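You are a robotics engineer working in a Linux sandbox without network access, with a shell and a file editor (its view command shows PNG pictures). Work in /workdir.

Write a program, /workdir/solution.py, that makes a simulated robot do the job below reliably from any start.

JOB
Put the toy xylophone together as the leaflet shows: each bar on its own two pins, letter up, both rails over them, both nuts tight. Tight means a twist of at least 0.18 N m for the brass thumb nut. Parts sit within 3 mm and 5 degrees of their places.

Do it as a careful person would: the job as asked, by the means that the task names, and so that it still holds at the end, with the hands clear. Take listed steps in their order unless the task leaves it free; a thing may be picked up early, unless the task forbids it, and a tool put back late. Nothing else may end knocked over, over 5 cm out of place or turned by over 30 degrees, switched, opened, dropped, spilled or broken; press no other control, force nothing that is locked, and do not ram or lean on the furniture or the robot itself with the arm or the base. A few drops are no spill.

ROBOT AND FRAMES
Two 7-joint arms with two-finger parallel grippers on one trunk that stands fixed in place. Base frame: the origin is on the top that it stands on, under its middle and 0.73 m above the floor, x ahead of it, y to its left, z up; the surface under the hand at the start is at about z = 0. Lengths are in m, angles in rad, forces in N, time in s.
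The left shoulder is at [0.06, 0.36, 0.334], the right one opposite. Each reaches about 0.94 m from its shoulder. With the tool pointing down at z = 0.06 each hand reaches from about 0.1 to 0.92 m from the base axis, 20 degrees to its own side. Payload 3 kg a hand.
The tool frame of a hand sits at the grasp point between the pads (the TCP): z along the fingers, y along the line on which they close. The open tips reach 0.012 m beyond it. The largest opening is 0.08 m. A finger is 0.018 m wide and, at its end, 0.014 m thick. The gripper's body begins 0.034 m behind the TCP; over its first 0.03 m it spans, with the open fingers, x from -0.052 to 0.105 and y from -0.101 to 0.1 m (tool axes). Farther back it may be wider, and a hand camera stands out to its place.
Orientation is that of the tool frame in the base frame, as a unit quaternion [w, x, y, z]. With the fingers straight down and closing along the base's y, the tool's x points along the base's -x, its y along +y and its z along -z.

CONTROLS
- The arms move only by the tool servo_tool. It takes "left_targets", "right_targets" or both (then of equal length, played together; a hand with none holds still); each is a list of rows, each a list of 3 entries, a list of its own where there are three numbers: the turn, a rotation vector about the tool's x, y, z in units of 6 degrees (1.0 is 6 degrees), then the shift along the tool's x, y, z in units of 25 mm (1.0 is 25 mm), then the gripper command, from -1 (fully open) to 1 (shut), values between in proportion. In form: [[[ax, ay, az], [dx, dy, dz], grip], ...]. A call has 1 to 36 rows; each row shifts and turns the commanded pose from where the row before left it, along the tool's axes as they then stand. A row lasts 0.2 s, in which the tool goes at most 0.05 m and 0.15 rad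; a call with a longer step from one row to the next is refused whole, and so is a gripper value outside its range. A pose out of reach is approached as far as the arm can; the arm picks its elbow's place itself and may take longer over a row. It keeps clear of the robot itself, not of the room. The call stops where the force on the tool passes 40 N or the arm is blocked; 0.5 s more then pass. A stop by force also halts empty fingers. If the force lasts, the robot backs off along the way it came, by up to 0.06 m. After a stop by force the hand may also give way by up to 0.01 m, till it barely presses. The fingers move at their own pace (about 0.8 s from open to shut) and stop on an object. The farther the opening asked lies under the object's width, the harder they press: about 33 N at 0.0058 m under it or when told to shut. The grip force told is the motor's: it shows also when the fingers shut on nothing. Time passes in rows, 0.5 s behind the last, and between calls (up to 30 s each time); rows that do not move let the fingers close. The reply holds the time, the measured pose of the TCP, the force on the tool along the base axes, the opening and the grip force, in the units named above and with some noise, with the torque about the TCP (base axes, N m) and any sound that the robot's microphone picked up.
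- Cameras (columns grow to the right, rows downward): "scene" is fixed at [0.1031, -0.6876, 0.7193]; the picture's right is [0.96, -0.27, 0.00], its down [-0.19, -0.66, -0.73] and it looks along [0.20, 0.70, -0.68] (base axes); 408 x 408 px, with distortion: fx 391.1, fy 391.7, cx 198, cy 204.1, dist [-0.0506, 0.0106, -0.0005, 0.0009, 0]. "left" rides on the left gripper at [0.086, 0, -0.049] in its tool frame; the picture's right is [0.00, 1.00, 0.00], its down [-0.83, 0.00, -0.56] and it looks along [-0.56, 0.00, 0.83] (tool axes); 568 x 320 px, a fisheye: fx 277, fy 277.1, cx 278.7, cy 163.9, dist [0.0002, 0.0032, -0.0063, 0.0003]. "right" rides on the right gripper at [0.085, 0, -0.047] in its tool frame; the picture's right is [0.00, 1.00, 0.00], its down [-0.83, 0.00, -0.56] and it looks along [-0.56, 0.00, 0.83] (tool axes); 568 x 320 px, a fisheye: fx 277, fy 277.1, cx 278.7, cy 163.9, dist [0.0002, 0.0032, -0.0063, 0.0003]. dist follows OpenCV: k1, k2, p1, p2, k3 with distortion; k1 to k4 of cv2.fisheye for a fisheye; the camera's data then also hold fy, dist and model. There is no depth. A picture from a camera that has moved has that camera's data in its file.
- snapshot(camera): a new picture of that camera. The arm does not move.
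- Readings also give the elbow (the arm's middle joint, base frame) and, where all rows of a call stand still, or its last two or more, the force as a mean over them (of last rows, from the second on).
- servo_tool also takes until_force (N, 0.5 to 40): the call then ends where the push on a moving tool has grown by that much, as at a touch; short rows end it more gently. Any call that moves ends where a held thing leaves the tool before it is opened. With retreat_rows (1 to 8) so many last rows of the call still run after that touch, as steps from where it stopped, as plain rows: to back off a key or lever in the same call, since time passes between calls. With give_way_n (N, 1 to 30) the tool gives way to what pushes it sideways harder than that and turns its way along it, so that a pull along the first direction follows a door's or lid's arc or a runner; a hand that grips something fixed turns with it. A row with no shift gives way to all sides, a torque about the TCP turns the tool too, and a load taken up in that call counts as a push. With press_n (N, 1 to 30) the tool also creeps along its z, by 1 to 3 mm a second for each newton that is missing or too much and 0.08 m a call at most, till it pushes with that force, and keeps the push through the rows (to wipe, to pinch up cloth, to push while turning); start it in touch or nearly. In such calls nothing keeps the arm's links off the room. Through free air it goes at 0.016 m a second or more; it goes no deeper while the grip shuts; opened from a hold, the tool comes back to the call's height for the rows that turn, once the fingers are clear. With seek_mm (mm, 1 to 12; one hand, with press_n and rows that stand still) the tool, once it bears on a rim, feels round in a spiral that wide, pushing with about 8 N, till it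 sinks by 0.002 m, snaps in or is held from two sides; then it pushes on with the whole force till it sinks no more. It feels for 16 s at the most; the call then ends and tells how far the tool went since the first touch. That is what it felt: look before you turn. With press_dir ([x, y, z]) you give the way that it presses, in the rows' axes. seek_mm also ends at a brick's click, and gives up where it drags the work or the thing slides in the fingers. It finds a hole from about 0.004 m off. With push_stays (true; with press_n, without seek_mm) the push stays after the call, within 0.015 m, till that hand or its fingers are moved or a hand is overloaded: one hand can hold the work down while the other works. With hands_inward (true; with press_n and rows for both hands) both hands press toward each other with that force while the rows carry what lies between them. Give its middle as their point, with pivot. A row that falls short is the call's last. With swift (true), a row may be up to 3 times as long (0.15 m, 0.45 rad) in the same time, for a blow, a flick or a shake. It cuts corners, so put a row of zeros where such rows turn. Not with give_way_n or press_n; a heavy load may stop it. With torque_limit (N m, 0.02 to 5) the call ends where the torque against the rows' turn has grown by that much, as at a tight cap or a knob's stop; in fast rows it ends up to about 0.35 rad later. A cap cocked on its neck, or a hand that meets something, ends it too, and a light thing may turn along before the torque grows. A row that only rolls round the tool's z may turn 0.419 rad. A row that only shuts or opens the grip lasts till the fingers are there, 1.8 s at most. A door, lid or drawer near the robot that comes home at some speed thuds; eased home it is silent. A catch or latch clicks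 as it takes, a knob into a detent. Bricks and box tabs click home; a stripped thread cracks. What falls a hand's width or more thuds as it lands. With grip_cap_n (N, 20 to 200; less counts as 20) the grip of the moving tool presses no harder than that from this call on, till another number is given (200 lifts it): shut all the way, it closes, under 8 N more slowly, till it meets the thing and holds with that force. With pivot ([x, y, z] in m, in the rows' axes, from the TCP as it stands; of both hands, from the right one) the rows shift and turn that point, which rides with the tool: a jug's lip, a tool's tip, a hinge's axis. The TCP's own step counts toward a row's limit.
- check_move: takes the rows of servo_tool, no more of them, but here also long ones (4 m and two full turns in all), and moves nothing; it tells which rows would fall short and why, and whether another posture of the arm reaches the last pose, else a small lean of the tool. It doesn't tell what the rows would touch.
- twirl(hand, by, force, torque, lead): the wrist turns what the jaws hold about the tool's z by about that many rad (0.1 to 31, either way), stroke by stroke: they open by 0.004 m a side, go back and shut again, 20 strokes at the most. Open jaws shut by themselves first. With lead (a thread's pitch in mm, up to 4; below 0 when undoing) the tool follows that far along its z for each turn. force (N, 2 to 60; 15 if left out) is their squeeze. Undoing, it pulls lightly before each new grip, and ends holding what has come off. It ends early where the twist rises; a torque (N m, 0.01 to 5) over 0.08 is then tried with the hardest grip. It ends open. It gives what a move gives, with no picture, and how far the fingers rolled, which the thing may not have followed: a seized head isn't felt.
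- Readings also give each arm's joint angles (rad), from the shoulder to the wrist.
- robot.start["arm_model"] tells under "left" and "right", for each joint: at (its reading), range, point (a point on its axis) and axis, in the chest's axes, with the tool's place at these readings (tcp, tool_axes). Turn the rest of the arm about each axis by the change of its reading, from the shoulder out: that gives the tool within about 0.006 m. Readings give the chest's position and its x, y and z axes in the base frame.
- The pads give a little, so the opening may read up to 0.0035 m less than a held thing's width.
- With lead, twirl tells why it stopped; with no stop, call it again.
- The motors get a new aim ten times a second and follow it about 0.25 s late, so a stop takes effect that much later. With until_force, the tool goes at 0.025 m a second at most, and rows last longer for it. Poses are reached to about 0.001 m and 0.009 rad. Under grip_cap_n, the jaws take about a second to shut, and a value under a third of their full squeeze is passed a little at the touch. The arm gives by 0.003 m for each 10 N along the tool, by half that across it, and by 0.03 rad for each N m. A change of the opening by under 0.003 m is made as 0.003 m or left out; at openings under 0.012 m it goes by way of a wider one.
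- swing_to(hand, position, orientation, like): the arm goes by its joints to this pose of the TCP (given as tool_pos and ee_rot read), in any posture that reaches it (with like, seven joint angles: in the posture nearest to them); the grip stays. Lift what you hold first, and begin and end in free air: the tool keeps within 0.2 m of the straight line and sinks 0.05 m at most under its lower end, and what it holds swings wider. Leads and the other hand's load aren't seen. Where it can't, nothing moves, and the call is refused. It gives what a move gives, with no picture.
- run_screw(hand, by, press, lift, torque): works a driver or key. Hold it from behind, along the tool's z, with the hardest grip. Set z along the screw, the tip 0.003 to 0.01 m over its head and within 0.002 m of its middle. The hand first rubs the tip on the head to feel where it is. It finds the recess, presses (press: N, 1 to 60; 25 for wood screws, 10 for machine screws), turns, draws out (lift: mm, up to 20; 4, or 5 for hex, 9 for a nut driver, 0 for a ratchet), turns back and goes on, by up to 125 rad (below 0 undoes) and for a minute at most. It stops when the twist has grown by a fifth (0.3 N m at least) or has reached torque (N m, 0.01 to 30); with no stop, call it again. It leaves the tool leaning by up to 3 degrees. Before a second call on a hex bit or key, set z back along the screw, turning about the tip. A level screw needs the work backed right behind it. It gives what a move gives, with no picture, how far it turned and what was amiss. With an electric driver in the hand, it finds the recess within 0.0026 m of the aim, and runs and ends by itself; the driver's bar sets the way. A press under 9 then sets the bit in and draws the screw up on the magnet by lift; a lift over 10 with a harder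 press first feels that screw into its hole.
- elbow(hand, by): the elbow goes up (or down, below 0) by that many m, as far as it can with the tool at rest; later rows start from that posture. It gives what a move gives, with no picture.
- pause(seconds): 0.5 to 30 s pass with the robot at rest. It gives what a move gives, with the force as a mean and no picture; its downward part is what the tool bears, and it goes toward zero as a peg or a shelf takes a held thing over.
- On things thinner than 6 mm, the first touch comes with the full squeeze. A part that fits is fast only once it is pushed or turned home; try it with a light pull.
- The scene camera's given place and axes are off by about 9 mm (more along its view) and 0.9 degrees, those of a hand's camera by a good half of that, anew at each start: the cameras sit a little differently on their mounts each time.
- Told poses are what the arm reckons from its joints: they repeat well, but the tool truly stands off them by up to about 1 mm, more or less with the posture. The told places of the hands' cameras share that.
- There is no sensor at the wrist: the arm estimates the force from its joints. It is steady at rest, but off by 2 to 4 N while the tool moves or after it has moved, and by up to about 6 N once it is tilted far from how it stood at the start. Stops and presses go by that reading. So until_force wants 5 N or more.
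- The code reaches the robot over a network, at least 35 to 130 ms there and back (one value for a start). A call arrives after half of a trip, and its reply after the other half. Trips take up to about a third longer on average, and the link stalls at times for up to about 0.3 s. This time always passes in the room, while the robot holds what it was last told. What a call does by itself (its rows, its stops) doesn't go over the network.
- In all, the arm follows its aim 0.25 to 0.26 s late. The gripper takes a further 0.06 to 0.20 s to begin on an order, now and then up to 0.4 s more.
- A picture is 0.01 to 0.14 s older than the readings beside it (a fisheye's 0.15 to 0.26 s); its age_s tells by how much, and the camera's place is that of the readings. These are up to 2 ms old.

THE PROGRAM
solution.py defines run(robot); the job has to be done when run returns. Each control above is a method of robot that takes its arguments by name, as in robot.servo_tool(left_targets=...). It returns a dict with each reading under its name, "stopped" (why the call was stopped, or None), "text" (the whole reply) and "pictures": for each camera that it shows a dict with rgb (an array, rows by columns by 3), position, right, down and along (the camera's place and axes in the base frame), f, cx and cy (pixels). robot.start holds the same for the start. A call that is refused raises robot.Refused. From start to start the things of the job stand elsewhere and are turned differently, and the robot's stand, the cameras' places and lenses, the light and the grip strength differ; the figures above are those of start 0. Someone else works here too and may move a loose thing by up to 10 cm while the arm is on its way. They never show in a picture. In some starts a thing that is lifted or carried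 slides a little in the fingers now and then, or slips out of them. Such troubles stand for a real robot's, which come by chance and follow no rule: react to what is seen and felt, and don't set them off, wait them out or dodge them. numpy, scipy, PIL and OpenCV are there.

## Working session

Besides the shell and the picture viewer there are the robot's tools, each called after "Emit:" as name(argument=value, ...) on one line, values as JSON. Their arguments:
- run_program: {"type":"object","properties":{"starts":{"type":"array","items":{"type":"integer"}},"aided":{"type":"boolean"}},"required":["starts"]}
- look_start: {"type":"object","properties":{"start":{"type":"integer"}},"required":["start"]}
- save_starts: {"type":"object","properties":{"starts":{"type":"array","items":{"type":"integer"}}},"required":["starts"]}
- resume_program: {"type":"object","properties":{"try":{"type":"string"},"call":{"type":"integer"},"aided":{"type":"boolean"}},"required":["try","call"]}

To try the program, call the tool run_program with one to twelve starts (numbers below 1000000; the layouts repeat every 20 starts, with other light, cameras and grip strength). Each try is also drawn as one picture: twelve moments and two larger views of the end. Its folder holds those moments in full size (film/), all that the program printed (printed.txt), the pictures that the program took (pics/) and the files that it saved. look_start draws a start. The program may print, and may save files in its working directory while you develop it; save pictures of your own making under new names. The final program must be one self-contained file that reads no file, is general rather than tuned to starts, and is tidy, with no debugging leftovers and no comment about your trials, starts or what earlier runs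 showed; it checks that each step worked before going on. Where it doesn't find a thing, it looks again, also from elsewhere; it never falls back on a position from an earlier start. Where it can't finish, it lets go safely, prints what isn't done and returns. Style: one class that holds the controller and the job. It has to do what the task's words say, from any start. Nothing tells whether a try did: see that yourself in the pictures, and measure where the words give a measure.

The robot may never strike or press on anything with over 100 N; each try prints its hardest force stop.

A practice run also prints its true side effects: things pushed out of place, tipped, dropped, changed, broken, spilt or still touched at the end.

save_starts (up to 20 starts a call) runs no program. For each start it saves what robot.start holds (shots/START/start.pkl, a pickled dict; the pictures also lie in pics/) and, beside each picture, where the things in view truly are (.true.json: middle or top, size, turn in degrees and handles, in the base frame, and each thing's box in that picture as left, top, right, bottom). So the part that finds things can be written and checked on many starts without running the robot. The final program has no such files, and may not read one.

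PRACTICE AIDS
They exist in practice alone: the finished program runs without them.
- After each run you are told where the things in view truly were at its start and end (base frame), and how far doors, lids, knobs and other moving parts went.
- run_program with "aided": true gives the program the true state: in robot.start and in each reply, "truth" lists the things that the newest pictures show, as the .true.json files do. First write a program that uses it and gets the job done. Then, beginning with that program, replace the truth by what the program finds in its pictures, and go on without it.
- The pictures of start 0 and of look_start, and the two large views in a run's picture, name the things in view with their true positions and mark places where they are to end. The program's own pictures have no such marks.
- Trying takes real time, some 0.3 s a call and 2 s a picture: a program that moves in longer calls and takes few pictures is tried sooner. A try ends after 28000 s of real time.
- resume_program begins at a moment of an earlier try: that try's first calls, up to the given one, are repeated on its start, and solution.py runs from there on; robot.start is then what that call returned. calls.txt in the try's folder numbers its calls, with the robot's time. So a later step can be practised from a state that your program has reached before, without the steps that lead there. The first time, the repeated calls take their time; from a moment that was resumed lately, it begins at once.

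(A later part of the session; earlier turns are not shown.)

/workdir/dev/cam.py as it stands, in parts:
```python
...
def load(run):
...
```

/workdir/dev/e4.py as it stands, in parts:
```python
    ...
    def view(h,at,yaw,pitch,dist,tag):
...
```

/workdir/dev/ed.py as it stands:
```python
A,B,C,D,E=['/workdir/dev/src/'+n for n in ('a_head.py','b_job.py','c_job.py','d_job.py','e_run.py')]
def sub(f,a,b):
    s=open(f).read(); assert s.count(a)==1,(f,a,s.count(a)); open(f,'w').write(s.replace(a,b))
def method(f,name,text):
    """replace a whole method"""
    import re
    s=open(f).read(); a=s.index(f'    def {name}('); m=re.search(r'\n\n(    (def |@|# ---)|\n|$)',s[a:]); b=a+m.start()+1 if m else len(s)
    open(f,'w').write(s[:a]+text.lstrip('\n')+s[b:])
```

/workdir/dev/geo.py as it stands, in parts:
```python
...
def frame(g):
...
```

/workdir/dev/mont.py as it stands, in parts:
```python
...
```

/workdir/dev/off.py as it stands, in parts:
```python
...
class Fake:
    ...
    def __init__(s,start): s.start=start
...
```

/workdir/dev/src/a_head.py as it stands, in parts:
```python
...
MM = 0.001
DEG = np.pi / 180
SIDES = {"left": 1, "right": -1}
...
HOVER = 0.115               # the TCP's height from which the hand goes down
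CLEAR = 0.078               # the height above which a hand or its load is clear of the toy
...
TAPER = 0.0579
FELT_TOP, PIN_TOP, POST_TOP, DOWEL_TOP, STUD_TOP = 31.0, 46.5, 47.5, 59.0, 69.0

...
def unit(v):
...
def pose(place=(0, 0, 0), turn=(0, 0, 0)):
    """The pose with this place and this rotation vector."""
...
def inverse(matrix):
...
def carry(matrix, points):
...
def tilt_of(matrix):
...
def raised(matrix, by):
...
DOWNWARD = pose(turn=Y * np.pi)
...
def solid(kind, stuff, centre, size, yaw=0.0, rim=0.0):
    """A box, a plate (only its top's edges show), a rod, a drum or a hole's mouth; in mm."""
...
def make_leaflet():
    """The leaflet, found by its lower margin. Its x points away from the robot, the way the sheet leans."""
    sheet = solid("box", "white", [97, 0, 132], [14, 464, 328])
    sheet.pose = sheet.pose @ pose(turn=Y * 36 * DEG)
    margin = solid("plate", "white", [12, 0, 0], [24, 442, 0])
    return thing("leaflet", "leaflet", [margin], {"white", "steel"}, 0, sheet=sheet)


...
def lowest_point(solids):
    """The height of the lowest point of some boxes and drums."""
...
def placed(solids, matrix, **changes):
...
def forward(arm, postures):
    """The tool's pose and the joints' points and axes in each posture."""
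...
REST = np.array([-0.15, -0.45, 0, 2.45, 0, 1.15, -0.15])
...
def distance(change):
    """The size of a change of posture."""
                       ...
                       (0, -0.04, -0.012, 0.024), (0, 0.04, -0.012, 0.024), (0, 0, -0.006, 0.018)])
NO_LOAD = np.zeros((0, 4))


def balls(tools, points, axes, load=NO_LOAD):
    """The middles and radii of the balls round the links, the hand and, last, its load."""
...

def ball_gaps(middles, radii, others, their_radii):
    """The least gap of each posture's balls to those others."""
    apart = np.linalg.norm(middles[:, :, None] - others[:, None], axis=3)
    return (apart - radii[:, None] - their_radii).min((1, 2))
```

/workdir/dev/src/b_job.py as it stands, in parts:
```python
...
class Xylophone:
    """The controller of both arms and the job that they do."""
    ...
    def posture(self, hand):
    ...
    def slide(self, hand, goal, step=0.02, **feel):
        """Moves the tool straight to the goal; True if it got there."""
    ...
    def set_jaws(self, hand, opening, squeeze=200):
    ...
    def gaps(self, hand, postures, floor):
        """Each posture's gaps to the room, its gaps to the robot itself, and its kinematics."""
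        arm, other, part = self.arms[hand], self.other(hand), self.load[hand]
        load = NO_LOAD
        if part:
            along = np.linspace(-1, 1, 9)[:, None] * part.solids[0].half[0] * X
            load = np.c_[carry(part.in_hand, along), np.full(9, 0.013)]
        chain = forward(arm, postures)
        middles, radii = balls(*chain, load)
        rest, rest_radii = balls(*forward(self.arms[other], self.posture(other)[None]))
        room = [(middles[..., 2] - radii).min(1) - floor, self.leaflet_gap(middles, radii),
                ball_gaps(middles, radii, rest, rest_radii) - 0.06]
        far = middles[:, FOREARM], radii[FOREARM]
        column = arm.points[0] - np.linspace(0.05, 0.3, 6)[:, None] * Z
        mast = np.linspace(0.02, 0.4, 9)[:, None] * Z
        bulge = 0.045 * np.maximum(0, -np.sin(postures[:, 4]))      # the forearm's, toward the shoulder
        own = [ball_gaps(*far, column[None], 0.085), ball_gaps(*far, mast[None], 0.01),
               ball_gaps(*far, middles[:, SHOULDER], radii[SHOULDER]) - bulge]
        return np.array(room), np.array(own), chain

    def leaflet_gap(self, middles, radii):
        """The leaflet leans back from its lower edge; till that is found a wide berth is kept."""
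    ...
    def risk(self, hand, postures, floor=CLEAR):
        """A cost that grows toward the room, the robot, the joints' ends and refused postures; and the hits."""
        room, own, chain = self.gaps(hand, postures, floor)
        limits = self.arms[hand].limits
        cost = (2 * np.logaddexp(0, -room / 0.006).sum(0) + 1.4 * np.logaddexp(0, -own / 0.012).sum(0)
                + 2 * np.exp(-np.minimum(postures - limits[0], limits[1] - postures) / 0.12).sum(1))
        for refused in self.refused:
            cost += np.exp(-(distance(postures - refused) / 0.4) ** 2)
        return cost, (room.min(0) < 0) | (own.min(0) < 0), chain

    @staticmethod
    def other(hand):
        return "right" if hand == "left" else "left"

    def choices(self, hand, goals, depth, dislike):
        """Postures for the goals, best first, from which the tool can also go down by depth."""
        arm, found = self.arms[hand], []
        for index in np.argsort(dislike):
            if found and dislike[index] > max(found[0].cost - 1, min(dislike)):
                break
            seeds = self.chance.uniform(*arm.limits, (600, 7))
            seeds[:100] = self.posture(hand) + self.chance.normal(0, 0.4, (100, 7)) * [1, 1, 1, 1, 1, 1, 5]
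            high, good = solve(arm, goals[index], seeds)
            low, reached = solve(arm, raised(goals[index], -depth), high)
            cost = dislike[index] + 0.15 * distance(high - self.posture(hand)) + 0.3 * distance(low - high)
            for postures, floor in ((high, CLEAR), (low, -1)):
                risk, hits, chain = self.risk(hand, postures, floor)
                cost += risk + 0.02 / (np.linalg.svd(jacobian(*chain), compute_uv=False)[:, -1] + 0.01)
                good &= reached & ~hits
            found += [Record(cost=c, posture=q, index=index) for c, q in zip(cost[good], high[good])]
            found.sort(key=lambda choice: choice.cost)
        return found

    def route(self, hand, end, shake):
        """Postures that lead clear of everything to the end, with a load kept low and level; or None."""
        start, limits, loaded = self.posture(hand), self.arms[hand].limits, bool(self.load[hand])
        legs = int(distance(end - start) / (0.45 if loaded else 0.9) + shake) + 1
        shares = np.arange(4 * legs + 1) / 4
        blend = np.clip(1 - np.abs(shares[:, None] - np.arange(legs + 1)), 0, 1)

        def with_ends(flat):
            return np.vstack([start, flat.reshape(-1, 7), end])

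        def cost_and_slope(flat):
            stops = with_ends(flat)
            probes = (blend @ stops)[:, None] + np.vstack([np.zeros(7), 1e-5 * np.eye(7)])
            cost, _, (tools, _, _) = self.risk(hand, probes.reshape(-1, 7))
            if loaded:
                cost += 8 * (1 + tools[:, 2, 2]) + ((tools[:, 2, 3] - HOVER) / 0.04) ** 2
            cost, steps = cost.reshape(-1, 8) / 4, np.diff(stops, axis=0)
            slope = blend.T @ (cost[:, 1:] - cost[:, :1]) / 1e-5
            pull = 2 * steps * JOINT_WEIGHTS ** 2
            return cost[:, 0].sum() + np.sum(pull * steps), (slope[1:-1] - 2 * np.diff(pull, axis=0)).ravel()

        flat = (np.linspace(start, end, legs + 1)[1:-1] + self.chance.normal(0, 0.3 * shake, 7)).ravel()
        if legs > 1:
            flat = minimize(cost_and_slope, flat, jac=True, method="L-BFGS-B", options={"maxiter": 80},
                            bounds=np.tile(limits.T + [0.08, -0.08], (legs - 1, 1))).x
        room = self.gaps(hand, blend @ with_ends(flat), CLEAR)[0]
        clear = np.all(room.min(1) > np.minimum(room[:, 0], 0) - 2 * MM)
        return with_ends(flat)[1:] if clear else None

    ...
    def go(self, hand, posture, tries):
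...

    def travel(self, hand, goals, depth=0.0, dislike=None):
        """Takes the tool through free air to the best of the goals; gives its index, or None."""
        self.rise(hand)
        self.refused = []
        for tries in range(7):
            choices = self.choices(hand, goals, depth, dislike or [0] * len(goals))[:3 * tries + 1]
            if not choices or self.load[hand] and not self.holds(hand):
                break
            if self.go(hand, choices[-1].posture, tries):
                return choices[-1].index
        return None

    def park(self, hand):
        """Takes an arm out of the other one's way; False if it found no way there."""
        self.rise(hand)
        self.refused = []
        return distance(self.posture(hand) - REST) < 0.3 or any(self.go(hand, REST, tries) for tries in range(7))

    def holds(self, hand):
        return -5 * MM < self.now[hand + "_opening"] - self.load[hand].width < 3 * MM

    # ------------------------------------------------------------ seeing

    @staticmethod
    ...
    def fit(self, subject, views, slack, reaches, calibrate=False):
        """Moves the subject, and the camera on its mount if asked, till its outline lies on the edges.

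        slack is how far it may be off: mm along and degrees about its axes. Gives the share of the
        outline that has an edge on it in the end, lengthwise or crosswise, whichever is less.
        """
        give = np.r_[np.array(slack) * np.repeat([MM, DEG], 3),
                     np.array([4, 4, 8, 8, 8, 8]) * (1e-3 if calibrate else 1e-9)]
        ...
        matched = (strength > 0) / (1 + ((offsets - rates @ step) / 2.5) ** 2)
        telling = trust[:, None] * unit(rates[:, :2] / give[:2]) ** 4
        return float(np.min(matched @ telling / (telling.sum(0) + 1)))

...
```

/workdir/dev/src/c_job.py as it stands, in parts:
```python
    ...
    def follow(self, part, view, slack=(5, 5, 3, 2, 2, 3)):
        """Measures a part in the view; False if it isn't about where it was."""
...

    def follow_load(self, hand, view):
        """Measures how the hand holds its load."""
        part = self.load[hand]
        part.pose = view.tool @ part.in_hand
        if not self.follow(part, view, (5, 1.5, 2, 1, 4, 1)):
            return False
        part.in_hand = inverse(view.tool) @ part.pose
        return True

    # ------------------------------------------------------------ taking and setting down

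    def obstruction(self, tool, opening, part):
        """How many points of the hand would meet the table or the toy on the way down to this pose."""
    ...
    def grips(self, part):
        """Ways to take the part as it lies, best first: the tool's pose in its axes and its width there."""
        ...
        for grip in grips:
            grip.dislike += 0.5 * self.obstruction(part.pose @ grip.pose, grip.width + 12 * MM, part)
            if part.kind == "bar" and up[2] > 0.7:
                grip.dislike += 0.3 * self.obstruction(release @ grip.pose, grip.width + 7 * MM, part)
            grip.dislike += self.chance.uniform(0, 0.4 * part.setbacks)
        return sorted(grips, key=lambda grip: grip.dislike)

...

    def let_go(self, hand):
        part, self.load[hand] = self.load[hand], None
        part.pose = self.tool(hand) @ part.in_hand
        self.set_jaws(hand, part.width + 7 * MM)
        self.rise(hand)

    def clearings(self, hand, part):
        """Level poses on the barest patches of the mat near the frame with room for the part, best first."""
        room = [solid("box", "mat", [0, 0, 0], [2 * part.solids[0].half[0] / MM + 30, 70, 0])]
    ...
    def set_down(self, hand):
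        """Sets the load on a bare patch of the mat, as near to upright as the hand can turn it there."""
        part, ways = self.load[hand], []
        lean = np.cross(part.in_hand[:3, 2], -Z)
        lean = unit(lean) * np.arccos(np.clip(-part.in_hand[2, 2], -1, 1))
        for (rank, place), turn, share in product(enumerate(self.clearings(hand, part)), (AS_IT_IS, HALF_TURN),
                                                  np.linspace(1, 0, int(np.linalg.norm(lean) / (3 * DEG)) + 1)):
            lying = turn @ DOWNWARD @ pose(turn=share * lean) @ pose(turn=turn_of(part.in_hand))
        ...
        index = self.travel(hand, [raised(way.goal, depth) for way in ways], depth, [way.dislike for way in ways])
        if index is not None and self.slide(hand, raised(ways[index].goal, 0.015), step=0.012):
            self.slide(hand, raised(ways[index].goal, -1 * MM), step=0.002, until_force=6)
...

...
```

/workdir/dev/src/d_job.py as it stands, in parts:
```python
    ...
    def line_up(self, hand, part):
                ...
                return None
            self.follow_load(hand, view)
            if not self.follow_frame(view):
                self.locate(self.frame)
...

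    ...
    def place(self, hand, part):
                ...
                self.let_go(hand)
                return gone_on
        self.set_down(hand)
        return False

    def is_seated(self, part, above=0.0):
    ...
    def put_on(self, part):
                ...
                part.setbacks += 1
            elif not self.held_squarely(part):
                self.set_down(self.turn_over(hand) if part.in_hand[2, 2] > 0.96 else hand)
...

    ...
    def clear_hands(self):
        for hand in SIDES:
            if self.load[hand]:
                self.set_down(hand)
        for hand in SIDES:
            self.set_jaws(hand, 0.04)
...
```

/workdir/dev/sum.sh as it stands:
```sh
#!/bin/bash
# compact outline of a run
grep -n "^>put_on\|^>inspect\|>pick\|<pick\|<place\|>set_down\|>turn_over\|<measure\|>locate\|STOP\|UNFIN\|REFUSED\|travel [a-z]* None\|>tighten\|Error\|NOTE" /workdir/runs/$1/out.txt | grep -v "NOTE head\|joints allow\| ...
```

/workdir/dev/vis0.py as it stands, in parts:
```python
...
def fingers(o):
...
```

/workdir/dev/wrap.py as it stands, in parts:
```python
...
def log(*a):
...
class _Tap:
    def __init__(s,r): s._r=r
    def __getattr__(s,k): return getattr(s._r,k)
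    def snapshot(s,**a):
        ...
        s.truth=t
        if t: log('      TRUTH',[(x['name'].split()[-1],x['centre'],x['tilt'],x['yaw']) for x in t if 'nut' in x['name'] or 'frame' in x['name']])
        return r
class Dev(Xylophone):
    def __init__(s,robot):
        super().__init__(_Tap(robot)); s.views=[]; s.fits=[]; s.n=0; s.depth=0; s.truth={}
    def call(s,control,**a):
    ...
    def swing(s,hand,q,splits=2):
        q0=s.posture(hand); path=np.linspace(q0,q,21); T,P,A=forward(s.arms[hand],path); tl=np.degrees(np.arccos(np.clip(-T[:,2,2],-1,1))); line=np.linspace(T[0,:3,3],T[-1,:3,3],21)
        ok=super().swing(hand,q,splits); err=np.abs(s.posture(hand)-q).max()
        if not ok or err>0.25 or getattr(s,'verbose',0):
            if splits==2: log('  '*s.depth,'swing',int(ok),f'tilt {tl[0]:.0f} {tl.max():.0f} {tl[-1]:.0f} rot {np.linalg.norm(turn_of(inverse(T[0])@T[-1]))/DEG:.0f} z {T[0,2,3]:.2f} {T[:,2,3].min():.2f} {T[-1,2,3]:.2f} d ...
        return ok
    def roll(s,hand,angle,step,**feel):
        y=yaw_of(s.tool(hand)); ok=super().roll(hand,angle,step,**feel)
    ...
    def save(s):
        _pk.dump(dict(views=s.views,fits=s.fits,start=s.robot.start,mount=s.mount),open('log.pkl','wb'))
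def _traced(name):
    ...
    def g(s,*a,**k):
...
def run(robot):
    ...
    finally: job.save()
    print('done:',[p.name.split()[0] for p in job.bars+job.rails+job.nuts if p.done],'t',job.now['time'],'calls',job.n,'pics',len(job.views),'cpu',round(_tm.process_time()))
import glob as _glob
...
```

View /tmp/a.png

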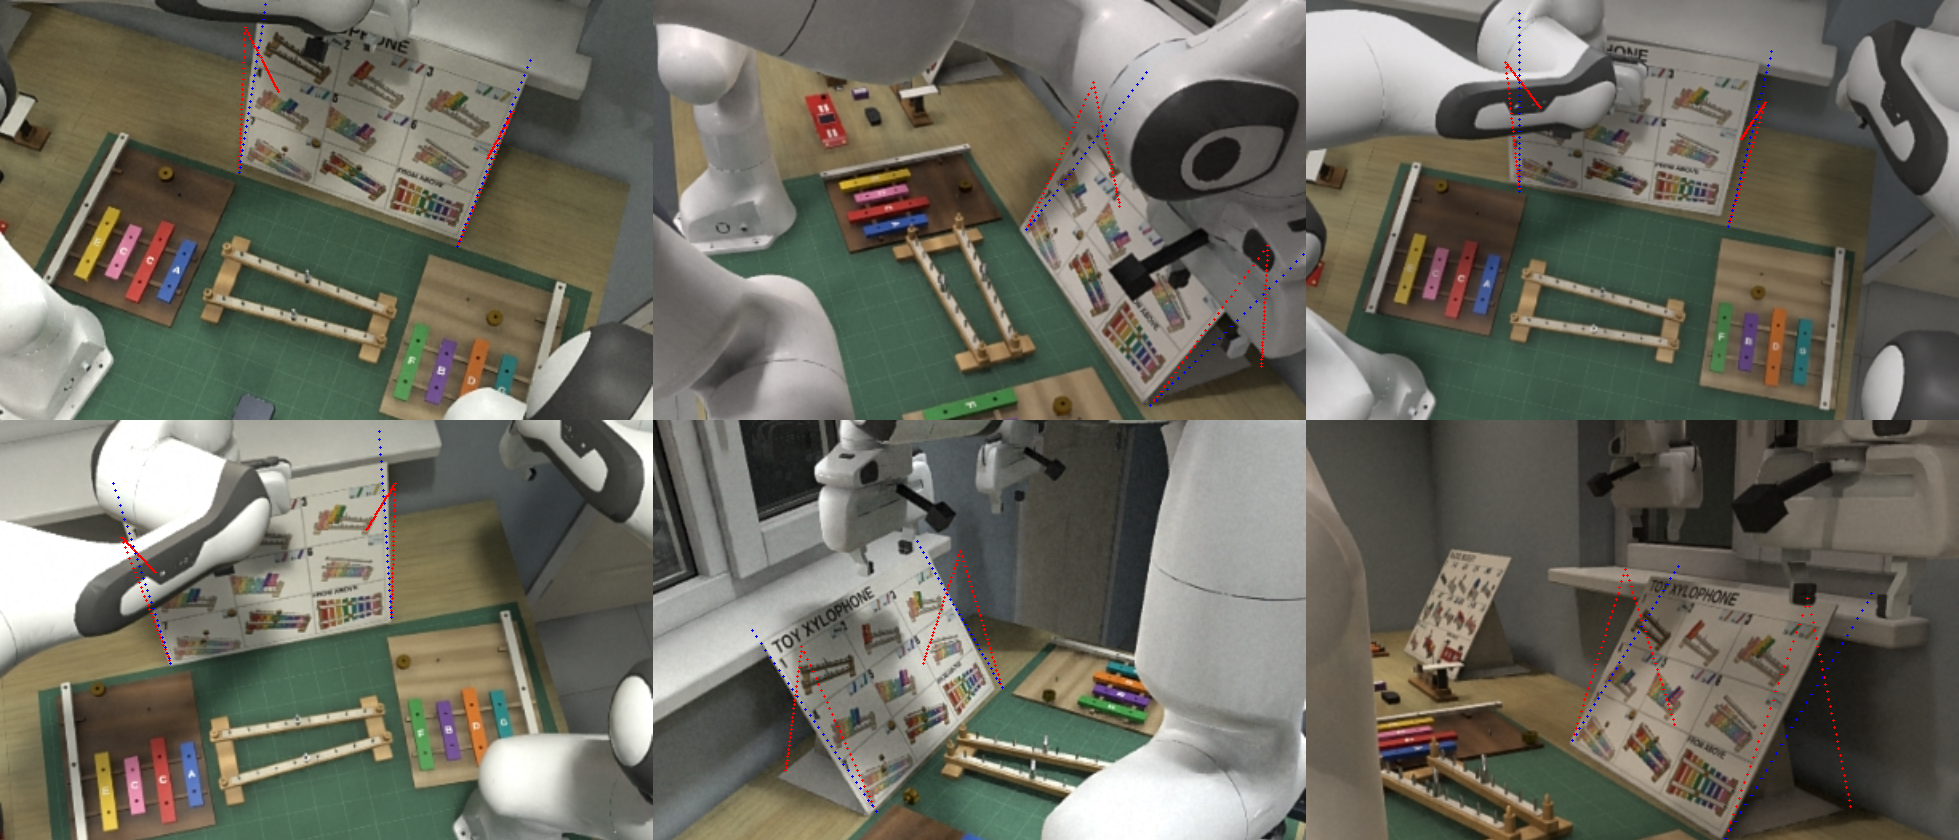

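```bash
cd /workdir/dev; cp -r src src_v4; python3 - <<'E'
from ed import *
sub(A,'''    sheet = solid("box", "white", [97, 0, 132], [14, 464, 328])
    sheet.pose = sheet.pose @ pose(turn=Y * 36 * DEG)
''','''    sheet = solid("box", "white", [67, 0, 132], [14, 450, 305])
    sheet.pose = sheet.pose @ pose(turn=Y * LEAN)
''')
sub(A,'''FELT_TOP, PIN_TOP,''','''LEAN = 27 * DEG             # the leaflet's, from upright
FELT_TOP, PIN_TOP,''')
sub(A,'''def ball_gaps(''','''def corner_gaps(beyond, radii):
    """The least gap of each posture's balls to a block, from how far they are beyond its faces."""
    beyond = np.array(beyond)
    return (np.linalg.norm(beyond.clip(0), axis=0) + beyond.max(0).clip(None, 0) - radii).min(1)


def ball_gaps(''')
sub(A,'''NO_LOAD = np.zeros((0, 4))
''','''NO_LOAD = np.zeros((0, 4))
# The gaps wanted to the things on the table, the leaflet, the wall, the things beside the mat and the other arm.
BERTHS = np.array([0, 0.03, 0.02, 0.01, 0])[:, None]
''')
sub(B,'''        room = [(middles[..., 2] - radii).min(1) - floor, self.leaflet_gap(middles, radii),
                ball_gaps(middles, radii, rest, rest_radii) - 0.06]
''','''        room = [(middles[..., 2] - radii).min(1) - floor, *self.side_gaps(middles, radii),
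                ball_gaps(middles, radii, rest, rest_radii) - 0.06]
''')
method(B,'leaflet_gap','''
    def side_gaps(self, middles, radii):
        """The gaps to the leaflet, to the window sill behind it and to what stands beside the mat."""
        edge, half = (pose([0.45, 0, 0]), 0.3) if self.leaflet.pose is None else (self.leaflet.pose, 0.225)
        x, y, z = np.moveaxis(carry(inverse(edge), middles), -1, 0)
        blocks = ([z * np.sin(LEAN) - x * np.cos(LEAN), np.abs(y) - half, z - 0.265],
                  [0.16 - x, z - 0.3], [0.56 - np.abs(middles[..., 1]), z - 0.125])
        return [corner_gaps(beyond, radii) for beyond in blocks]
''')
sub(B,'''2 * np.logaddexp(0, -room / 0.006).sum(0)''','''2 * np.logaddexp(0, (BERTHS - room) / (0.006 + BERTHS / 4)).sum(0)
               ''')
sub(B,'''        shares = np.arange(4 * legs + 1) / 4
''','''        each = 8 if loaded else 6
        shares = np.arange(each * legs + 1) / each
''')
sub(B,'cost.reshape(-1, 8) / 4,','cost.reshape(-1, 8) / each,')
sub(B,'''        clear = np.all(room.min(1) > np.minimum(room[:, 0], 0) - 2 * MM)
''','''        clear = np.all(room.min(1) > np.c_[room[:, [0, -1]], BERTHS / 2].min(1) - 2 * MM)
''')
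sub(B,'''            cost = dislike[index] + 0.15 * distance(high - self.posture(hand)) + 0.3 * distance(low - high)
''','''            cost = (0.4 if self.load[hand] else 0.15) * distance(high - self.posture(hand))
            cost += dislike[index] + 0.3 * distance(low - high)
''')
method(B,'rise','''
    def rise(self, hand):
        """Lifts the tool, and with it the lowest end of its load, clear of the toy."""
        tool, part = self.tool(hand), self.load[hand]
        lacking = HOVER - tool[2, 3]
        if part:
            lacking = max(lacking, CLEAR + 0.01 - lowest_point(placed(part.solids[:1], tool @ part.in_hand)))
        if lacking > 5 * MM:
            self.slide(hand, raised(tool, lacking), step=0.012)
''')
sub(B,'''        outline that has an edge on it in the end, lengthwise or crosswise, whichever is less.
''','''        outline that has an edge on it in the end: of the edges that fix its x or its y, whichever is less.
''')
sub(B,'''        telling = trust[:, None] * unit(rates[:, :2] / give[:2]) ** 4
''','''        telling = trust[:, None] * unit(rates[:, :2] / give[:2])[:, give[:2] >= MM] ** 4
''')
method(C,'follow_load','''
    def follow_load(self, hand, view):
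        """Measures how the hand holds its load, which may have slid or tipped between the fingers."""
        part = self.load[hand]
        for tries, tipped in enumerate((0, 0, 10, -10, 20, -20, 30, -30, 45, -45)):
            part.pose = view.tool @ pose(turn=Y * tipped * DEG) @ part.in_hand
            if self.follow(part, view, (0.1 if tries and part.kind != "nut" else 5, 1.5, 2, 1, 4, 1)):
                part.in_hand = inverse(view.tool) @ part.pose
                return True
        return False
''')
sub(C,'''            grip.dislike += 0.5 * self.obstruction(part.pose @ grip.pose, grip.width + 12 * MM, part)
''','''            blocked = self.obstruction(part.pose @ grip.pose, grip.width + 14 * MM, part)
            grip.dislike += 0.4 * blocked + min(blocked, 4)
''')
sub(C,'self.chance.uniform(0, 0.4 * part.setbacks)','self.chance.uniform(0, part.setbacks)')
E
grep -n "rise(hand," src/*; sed -n '/def risk/,/return cost/p' src/b_job.py
```

```text
    def risk(self, hand, postures, floor=CLEAR):
        """A cost that grows toward the room, the robot, the joints' ends and refused postures; and the hits."""
        room, own, chain = self.gaps(hand, postures, floor)
        limits = self.arms[hand].limits
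        cost = (2 * np.logaddexp(0, (BERTHS - room) / (0.006 + BERTHS / 4)).sum(0)
                + 1.4 * np.logaddexp(0, -own / 0.012).sum(0)
                + 2 * np.exp(-np.minimum(postures - limits[0], limits[1] - postures) / 0.12).sum(1))
        for refused in self.refused:
            cost += np.exp(-(distance(postures - refused) / 0.4) ** 2)
        return cost, (room.min(0) < 0) | (own.min(0) < 0), chain
```

```bash
cd /workdir/dev; python3 - <<'E'
from ed import *
method(B,'travel','''
    def travel(self, hand, goals, depth=0.0, dislike=None):
        """Takes the tool through free air to the best of the goals; gives its index, or None."""
        self.rise(hand)
        self.refused = []
        for tries in range(7):
            if self.load[hand] and not self.holds(hand):
                self.let_go(hand)
                break
            choices = self.choices(hand, goals, depth, dislike or [0] * len(goals))[:3 * tries + 1]
            if not choices:
                break
            if self.go(hand, choices[-1].posture, tries):
                return choices[-1].index
        return None
''')
method(B,'holds','''
    def holds(self, hand):
        part = self.load[hand]
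        return bool(part) and -5 * MM < self.now[hand + "_opening"] - part.width < 3 * MM
''')
method(C,'let_go','''
    def let_go(self, hand):
        part, self.load[hand] = self.load[hand], None
        if part:
            part.pose = self.tool(hand) @ part.in_hand
            self.set_jaws(hand, part.width + 7 * MM)
        self.rise(hand)
''')
sub(C,'''        part, ways = self.load[hand], []
        lean =''','''        part, ways = self.load[hand], []
        if not self.holds(hand):
            self.let_go(hand)
            return
        lean =''')
sub(C,'''        if index is not None and self.slide(hand, raised(ways[index].goal, 0.015), step=0.012):''','''        if index is not None and self.holds(hand) and self.slide(hand, raised(ways[index].goal, 0.015), step=0.012):''')
sub(D,'''    @staticmethod
    def held_squarely(part):
        """Whether the part can go on its pins as it is held."""
        askew = tilt_of(DOWNWARD @ part.in_hand)
        return askew < (4 if part.kind == "nut" else 12) * DEG and abs(part.in_hand[0, 3]) < 0.055
''','''    @staticmethod
    def held_squarely(part, within=12 * DEG):
        """Whether the part can go on its pins as it is held."""
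        return tilt_of(DOWNWARD @ part.in_hand) < within and abs(part.in_hand[0, 3]) < 0.06
''')
sub(D,'''            self.follow_load(hand, view)
            if not self.follow_frame''','''            if self.follow_load(hand, view) and not self.held_squarely(part):
                return None
            if not self.follow_frame''')
sub(D,'''                return gone_on
        self.set_down''','''                return gone_on
            if not self.held_squarely(part):
                break
        self.set_down''')
sub(D,'''elif not self.held_squarely(part):''','''elif not self.held_squarely(part, (4 if part.kind == "nut" else 12) * DEG):''')
sub(D,'''            if self.load[hand]:
                self.set_down(hand)
''','''            self.set_down(hand)
''')
sub('wrap.py','''        if t: log('      TRUTH',''','''        for x in t or []:
            if 'centre' not in x: continue
            n=x['name']; c=np.array(x['centre']); old=s.seen.setdefault(n,[]); twin=2 if ('rail' in n or 'thumb' in n) else 1
            d=[np.linalg.norm(c-o[0]) for o in old]; k=int(np.argmin(d)) if d else None
            if k is None or d[k]>0.12 and len(old)<twin: old.append((c,x.get('yaw',0))); continue
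            dy=(x.get('yaw',0)-old[k][1]+90)%180-90
            if (d[k]>0.0035 or abs(dy)>2.5 and 'nut' not in n) and not any(h.split()[0] in n for h in s.handled) and not ('bar' in n and abs(c[2]-0.036)<0.002): log('      MOVED',n,old[k],c.round(3).tolist(),x.get('yaw'),x.get('tilt')); s.moves.append(n.split()[-1]+f' {d[k]*1000:.0f}mm {dy:.0f}deg')
            old[k]=(c,x.get('yaw',0))
        s.handled={p.name for p in s.job.load.values() if p}
        if t: log('      TRUTH',''')
sub('wrap.py','def __init__(s,r): s._r=r','def __init__(s,r): s._r=r; s.seen={}; s.handled=set(); s.moves=[]')
sub('wrap.py','s.views=[];','s.robot.job=s; s.swings=[]; s.views=[];')
sub('wrap.py','''        s.n+=1
        try:''','''        s.n+=1; s.robot.handled|={p.name for p in s.load.values() if p}
        try:''')
sub('wrap.py','''err=np.abs(s.posture(hand)-q).max()
''','''err=np.abs(s.posture(hand)-q).max()
        if ok and np.abs(s.posture(hand)-q0).max()>0:
            room=s.gaps(hand,np.linspace(q0,s.posture(hand),21),CLEAR)[0]; s.swings.append((s.n,hand,q0,q,s.posture(hand),s.load[hand] and s.load[hand].name,room))
            if np.any((room.min(1)<[-0.004,0.012,0.005,0,-0.01])&(room.min(1)<room[:,[0,-1]].min(1)-0.003)): log('  '*s.depth,'NEAR',hand,room.min(1)*1000,s.load[hand] and s.load[hand].name)
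''')
sub('wrap.py','dict(views=s.views,','dict(swings=s.swings,leaflet=s.leaflet.pose,views=s.views,')
sub('wrap.py',"'cpu',round(_tm.process_time()))","'cpu',round(_tm.process_time()),job.robot.moves[:8])")
sub('sum.sh','NOTE"','NOTE\\|MOVED\\|NEAR"')
E
cat > t18.py <<'E'
from off import *
import json,sys
def yawp(t,kind):
    return pose(t['centre'],Z*(t['yaw']+(0 if kind=='rail' else 90))*DEG)
for st in map(int,sys.argv[1:]):
    S=pickle.load(open(f'/workdir/shots/{st}/start.pkl','rb')); job=Xylophone(Fake(S)); T={}
    for f in glob.glob(f'/workdir/shots/{st}/pics/*.true.json'):
        for t in json.load(open(f))['things']:
            if 'size' in t: T[t['name']+('L' if t['centre'][1]>0.1 else 'R')*('rail' in t['name'] or 'nut' in t['name'])]=t
    l=T['xylophone leaflet']; job.leaflet.pose=pose([*l['centre'][:2],0],Z*(l['yaw']+90)*DEG)@pose(-0.097*X)
    f=T['xylophone frame']; job.frame.pose=pose([*f['centre'][:2],0],Z*f['yaw']*DEG)
    for h in SIDES: job.now[h+'_joint angles']=REST
    if st==int(sys.argv[1]): print('rest',job.gaps('left',REST[None],CLEAR)[0].T*1000,forward(job.arms['left'],REST[None])[0][0,:3,3])
    for hand,key,rail in (('left','keeper railL',job.rails[0]),('right','keeper railR',job.rails[1])):
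        if key not in T: continue
        t0=time.time(); rail.pose=yawp(T[key],'rail'); grips=job.grips(rail); depth=HOVER-(rail.pose@grips[0].pose)[2,3]
        c=job.choices(hand,[raised(rail.pose@g.pose,depth) for g in grips],depth,[g.dislike for g in grips])[0]
        job.now[hand+'_joint angles']=c.posture; rail.in_hand=inverse(grips[c.index].pose); job.load[hand]=rail
        goals=[job.frame.pose@rail.seat@pose(turn=Z*t*DEG)@inverse(rail.in_hand) for t in (0,180)]; depth=HOVER-goals[0][2,3]
        for tries in range(7):
            e=job.choices(hand,[raised(g,depth) for g in goals],depth,[0,0])[:3*tries+1][-1]; r=job.route(hand,e.posture,min(tries,2))
            if r is not None: break
        if r is None: print(st,hand,'NO ROUTE')
        else:
            P=np.vstack([c.posture,r]); qs=np.vstack([np.linspace(a,b,20) for a,b in zip(P,P[1:])]); room,own,(TT,_,_)=job.gaps(hand,qs,CLEAR)
            print(st,hand,'tries',tries,'legs',len(r),c.posture.round(1),e.posture.round(1),'room',(room.min(1)*1000).round(),'own',(own.min(1)*1000).round(),'tilt',round(np.degrees(np.arccos(-TT[:,2,2].max()))),'z',TT[:,2,3].max().round(2),f'{time.time()-t0:.0f}s')
        job.load[hand]=None; job.now[hand+'_joint angles']=REST; rail.pose=None
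E
python3 t18.py 12 1 0 2 3 4 5 8 10 14 16 19
```

```text
rest [[196.   251.55 141.65 186.48 401.57]] [0.46 0.42 0.36]
12 left tries 0 legs 5 [-1.   0.2  1.2  2.6  2.6 -0.5  0.6] [-0.5 -0.5  1.8  2.6  1.   0.7 -1. ] room [  8.  60. 131.  96.  91.] own [-11.  39.  53.] tilt 21 z 0.13 5s
12 right tries 0 legs 5 [-1.5  0.2  1.3  2.7  2.6 -0.5  0.3] [-0.5 -0.9  1.6  2.7  1.3  0.9 -1.5] room [ 11.  62. 156.  36.  96.] own [ 9. 55. 51.] tilt 21 z 0.13 8s
1 left tries 0 legs 5 [-1.2  0.2  1.1  2.6  2.6 -0.5  0.3] [-0.3 -0.7  1.6  2.7  1.2  0.8 -1.2] room [ 10.  67. 161.  53. 108.] own [11. 47. 51.] tilt 21 z 0.13 4s
1 right tries 0 legs 5 [-1.3  0.2  1.3  2.7  2.6 -0.5  0.5] [-0.6 -0.7  1.7  2.6  1.1  0.8 -1.3] room [  8.  60. 156.  74. 100.] own [-12.  53.  50.] tilt 21 z 0.13 5sTraceback (most recent call last):
  File "/workdir/dev/t18.py", line 17, in <module>
    c=job.choices(hand,[raised(rail.pose@g.pose,depth) for g in grips],depth,[g.dislike for g in grips])[0]
      ~~~~~~~~~~~~~~~~~~~~~~~~~~~~~~~~~~~~~~~~~~~~~~~~~~~~~~~~~~~~~~~~~~~~~~~~~~~~~~~~~~~~~~~~~~~~~~~~~~^^^
IndexError: list index out of range
```

```bash
cd /workdir/dev; python3 - <<'E'
import json,glob
for f in glob.glob('/workdir/shots/0/pics/*.true.json'):
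    for t in json.load(open(f))['things']:
        if 'rail' in t['name']: print(f,t)
E
sed -i "s/t0=time.time(); rail.pose=yawp(T\[key\],'rail')/t0=time.time(); rail.pose=yawp(T[key],'rail'); print(T[key]['centre'],T[key]['yaw'],end=' ')/" t18.py; python3 t18.py 0 2>&1 | tail -4
```

```text
/workdir/shots/0/pics/000_scene.true.json {'name': 'keeper rail', 'centre': [0.35, 0.475, 0.021], 'size': [0.31, 0.016, 0.009], 'yaw': 0.0, 'tilt': 0, 'foot_top_z': [0.016, 0.025], 'box': [135, 104, 223, 122]}
/workdir/shots/0/pics/000_scene.true.json {'name': 'keeper rail', 'centre': [0.332, -0.365, 0.021], 'size': [0.31, 0.016, 0.009], 'yaw': -4.0, 'tilt': 0, 'foot_top_z': [0.016, 0.025], 'box': [195, 311, 348, 351]}
/workdir/shots/0/pics/000_right.true.json {'name': 'keeper rail', 'centre': [0.35, 0.475, 0.021], 'size': [0.31, 0.016, 0.009], 'yaw': 0.0, 'tilt': 0, 'foot_top_z': [0.016, 0.025], 'box': [568, 85, 590, 133]}
/workdir/shots/0/pics/000_right.true.json {'name': 'keeper rail', 'centre': [0.332, -0.365, 0.021], 'size': [0.31, 0.016, 0.009], 'yaw': -4.0, 'tilt': 0, 'foot_top_z': [0.016, 0.025], 'box': [134, -128, 227, 96]}
/workdir/shots/0/pics/000_left.true.json {'name': 'keeper rail', 'centre': [0.35, 0.475, 0.021], 'size': [0.31, 0.016, 0.009], 'yaw': 0.0, 'tilt': 0, 'foot_top_z': [0.016, 0.025], 'box': [421, -125, 554, 38]}
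/workdir/shots/0/pics/000_left.true.json {'name': 'keeper rail', 'centre': [0.332, -0.365, 0.021], 'size': [0.31, 0.016, 0.009], 'yaw': -4.0, 'tilt': 0, 'foot_top_z': [0.016, 0.025], 'box': [-17, -6, 11, 43]}
  File "/workdir/dev/t18.py", line 17, in <module>
    c=job.choices(hand,[raised(rail.pose@g.pose,depth) for g in grips],depth,[g.dislike for g in grips])[0]
      ~~~~~~~~~~~~~~~~~~~~~~~~~~~~~~~~~~~~~~~~~~~~~~~~~~~~~~~~~~~~~~~~~~~~~~~~~~~~~~~~~~~~~~~~~~~~~~~~~~^^^
IndexError: list index out of range
```

```bash
cd /workdir/dev; python3 - <<'E'
from ed import *
sub(A,'''# The gaps wanted to the things on the table, the leaflet, the wall, the things beside the mat and the other arm.
BERTHS = np.array([0, 0.03, 0.02, 0.01, 0])[:, None]
''','''# The gaps wanted to the toy, the other arm, the leaflet, the window sill and the things beside the mat.
BERTHS = np.array([0, 0, 0.03, 0.02, 0.01])[:, None]
''')
sub(B,'''        room = [(middles[..., 2] - radii).min(1) - floor, *self.side_gaps(middles, radii),
                ball_gaps(middles, radii, rest, rest_radii) - 0.06]
''','''        room = [(middles[..., 2] - radii).min(1) - floor, ball_gaps(middles, radii, rest, rest_radii) - 0.06,
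                *self.side_gaps(middles, radii)]
''')
sub(B,'[0.56 - np.abs(middles[..., 1]), z - 0.125]','[0.58 - np.abs(y), z - 0.125]')
sub(B,'(room.min(0) < 0) | (own','(room[:-1].min(0) < 0) | (own')
sub('wrap.py','[-0.004,0.012,0.005,0,-0.01]','[-0.004,-0.01,0.012,0.005,0]')
E
python3 t18.py 0 2 3 4 5 8 10 14 16 19
```

```text
rest [[195.9  401.57 242.52 197.15 218.43]] [0.46 0.42 0.36]
[0.35, 0.475, 0.021] 0.0 0 left tries 0 legs 4 [-1.6 -1.1  1.6  2.8  1.4  1.1 -1.3] [-0.7 -0.7  1.8  2.5  1.1  0.8  0.4] room [14. 99. 69. 84. 60.] own [79. 48. 46.] tilt 1 z 0.13 2s
[0.332, -0.365, 0.021] -4.0 0 right tries 0 legs 3 [-1.2 -1.2  1.6  2.9  1.5  1.2 -0.8] [-0.8 -0.6  1.9  2.4  1.   0.7  0.4] room [ 13.  67.  68. 138.  86.] own [21. 44. 14.] tilt 1 z 0.13 3s
[0.35, 0.425, 0.021] 0.0 2 left tries 0 legs 3 [-1.4 -1.2  1.6  2.8  1.5  1.2 -1.1] [-0.5 -0.6  1.7  2.6  1.1  0.7 -1.2] room [ 14. 105.  41. 142. 101.] own [53. 44. 36.] tilt 3 z 0.13 2s
[0.35, -0.405, 0.021] 0.0 2 right tries 0 legs 3 [-1.4 -1.2  1.6  2.9  1.5  1.2 -1. ] [-0.8 -0.8  1.8  2.4  1.1  0.9 -1.3] room [ 14.  80.  53. 156.  56.] own [46. 47. 33.] tilt 1 z 0.13 2s
[0.35, 0.425, 0.021] 0.0 3 left tries 0 legs 3 [-1.4 -1.2  1.6  2.8  1.5  1.2 -1.1] [-0.6 -0.6  1.8  2.6  1.   0.7 -1.4] room [ 14. 100.  53. 142.  31.] own [53. 46. 36.] tilt 1 z 0.13 6s
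[0.334, -0.411, 0.021] -1.0 3 right tries 0 legs 2 [-1.3 -1.2  1.6  2.9  1.5  1.2 -1.1] [-0.8 -1.   1.7  2.4  1.3  1.1 -1.2] room [ 14. 112.  34. 144. 132.] own [32. 56. 20.] tilt 4 z 0.13 2s
[0.35, 0.425, 0.021] 0.0 4 left tries 0 legs 3 [-1.4 -1.2  1.6  2.8  1.5  1.2 -1.1] [-0.7 -0.9  1.7  2.5  1.2  0.9 -1.4] room [ 14. 116.  52. 129.  32.] own [53. 47. 36.] tilt 2 z 0.13 6s
[0.331, -0.398, 0.021] -2.0 4 right tries 0 legs 2 [-1.3 -1.2  1.6  2.9  1.5  1.2 -1. ] [-0.9 -1.1  1.8  2.2  1.3  1.1 -1.4] room [ 14. 120.  43. 156. 144.] own [24. 92. 16.] tilt 3 z 0.13 3s
[0.35, 0.425, 0.021] 0.0 5 left tries 0 legs 3 [-1.4 -1.2  1.6  2.8  1.5  1.2 -1.1] [-0.6 -0.6  1.8  2.6  1.   0.7 -1.2] room [ 14.  98.  45. 140.  77.] own [53. 45. 36.] tilt 3 z 0.13 2s
[0.35, -0.404, 0.021] 0.0 5 right tries 0 legs 2 [-1.3 -1.2  1.6  2.9  1.5  1.2 -1. ] [-0.8 -0.9  1.8  2.4  1.2  1.  -1.3] room [ 14.  97.  38. 137.  78.] own [45. 50. 33.] tilt 3 z 0.13 2s
[0.35, 0.425, 0.021] 0.0 8 left tries 0 legs 3 [-1.4 -1.2  1.6  2.8  1.5  1.2 -1.1] [-0.5 -0.5  1.8  2.6  0.9  0.6 -1.1] room [ 14.  92.  45. 141.  70.] own [53. 45. 36.] tilt 2 z 0.13 3s
[0.345, -0.423, 0.021] -1.0 8 right tries 0 legs 3 [-1.4 -1.2  1.6  2.9  1.5  1.2 -1.1] [-0.7 -0.8  1.8  2.4  1.1  0.9 -1.2] room [ 14.  96.  46. 143.  70.] own [47. 47. 32.] tilt 3 z 0.13 3s
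[0.35, 0.425, 0.021] 0.0 10 left tries 0 legs 3 [-1.4 -1.2  1.6  2.8  1.5  1.2 -1.1] [-0.7 -0.9  1.8  2.4  1.2  1.  -1.4] room [ 14. 106.  48. 152.  83.] own [53. 46. 36.] tilt 2 z 0.13 3s
[0.335, -0.401, 0.021] -4.0 10 right tries 0 legs 2 [-1.3 -1.2  1.6  2.9  1.5  1.2 -1. ] [-0.9 -1.1  1.8  2.2  1.3  1.1 -1.4] room [ 14. 135.  49. 159.  74.] own [28. 95. 20.] tilt 2 z 0.13 3s
[0.35, 0.425, 0.021] 0.0 14 left tries 0 legs 2 [-1.4 -1.2  1.6  2.8  1.5  1.2 -1.1] [-0.8 -1.1  1.8  2.3  1.3  1.1 -1.3] room [ 14. 110.  43. 148.  74.] own [53. 64. 36.] tilt 3 z 0.13 2s
[0.352, -0.424, 0.021] 0.0 14 right tries 0 legs 3 [-1.4 -1.2  1.6  2.8  1.5  1.2 -1.1] [-0.6 -0.7  1.8  2.6  1.1  0.8 -1.4] room [ 14. 104.  51. 151.  65.] own [55. 46. 37.] tilt 2 z 0.13 2s
[0.35, 0.425, 0.021] 0.0 16 left tries 0 legs 3 [-1.4 -1.2  1.6  2.8  1.5  1.2 -1.1] [-0.6 -1.   1.7  2.6  1.3  1.   0.3] room [ 14. 145.  65. 113.  64.] own [53. 48. 36.] tilt 1 z 0.13 3s
[0.344, -0.427, 0.021] 0.0 16 right tries 0 legs 3 [-1.4 -1.2  1.6  2.9  1.5  1.2 -1.1] [-0.7 -1.   1.7  2.5  1.3  1.  -0. ] room [ 14. 130.  57. 119.  72.] own [49. 49. 32.] tilt 2 z 0.13 2s
[0.35, 0.425, 0.021] 0.0 19 left tries 0 legs 3 [-1.4 -1.2  1.6  2.8  1.5  1.2 -1.1] [-0.6 -0.6  1.8  2.6  1.   0.7 -1.1] room [ 14.  92.  47. 139.  53.] own [53. 44. 36.] tilt 2 z 0.13 2s
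[0.337, -0.407, 0.021] 1.0 19 right tries 0 legs 3 [-1.3 -1.2  1.6  2.9  1.5  1.2 -1.1] [-0.8 -0.8  1.8  2.4  1.1  0.9 -1.3] room [ 14.  93.  53. 166. 104.] own [36. 48. 22.] tilt 1 z 0.13 2s
```

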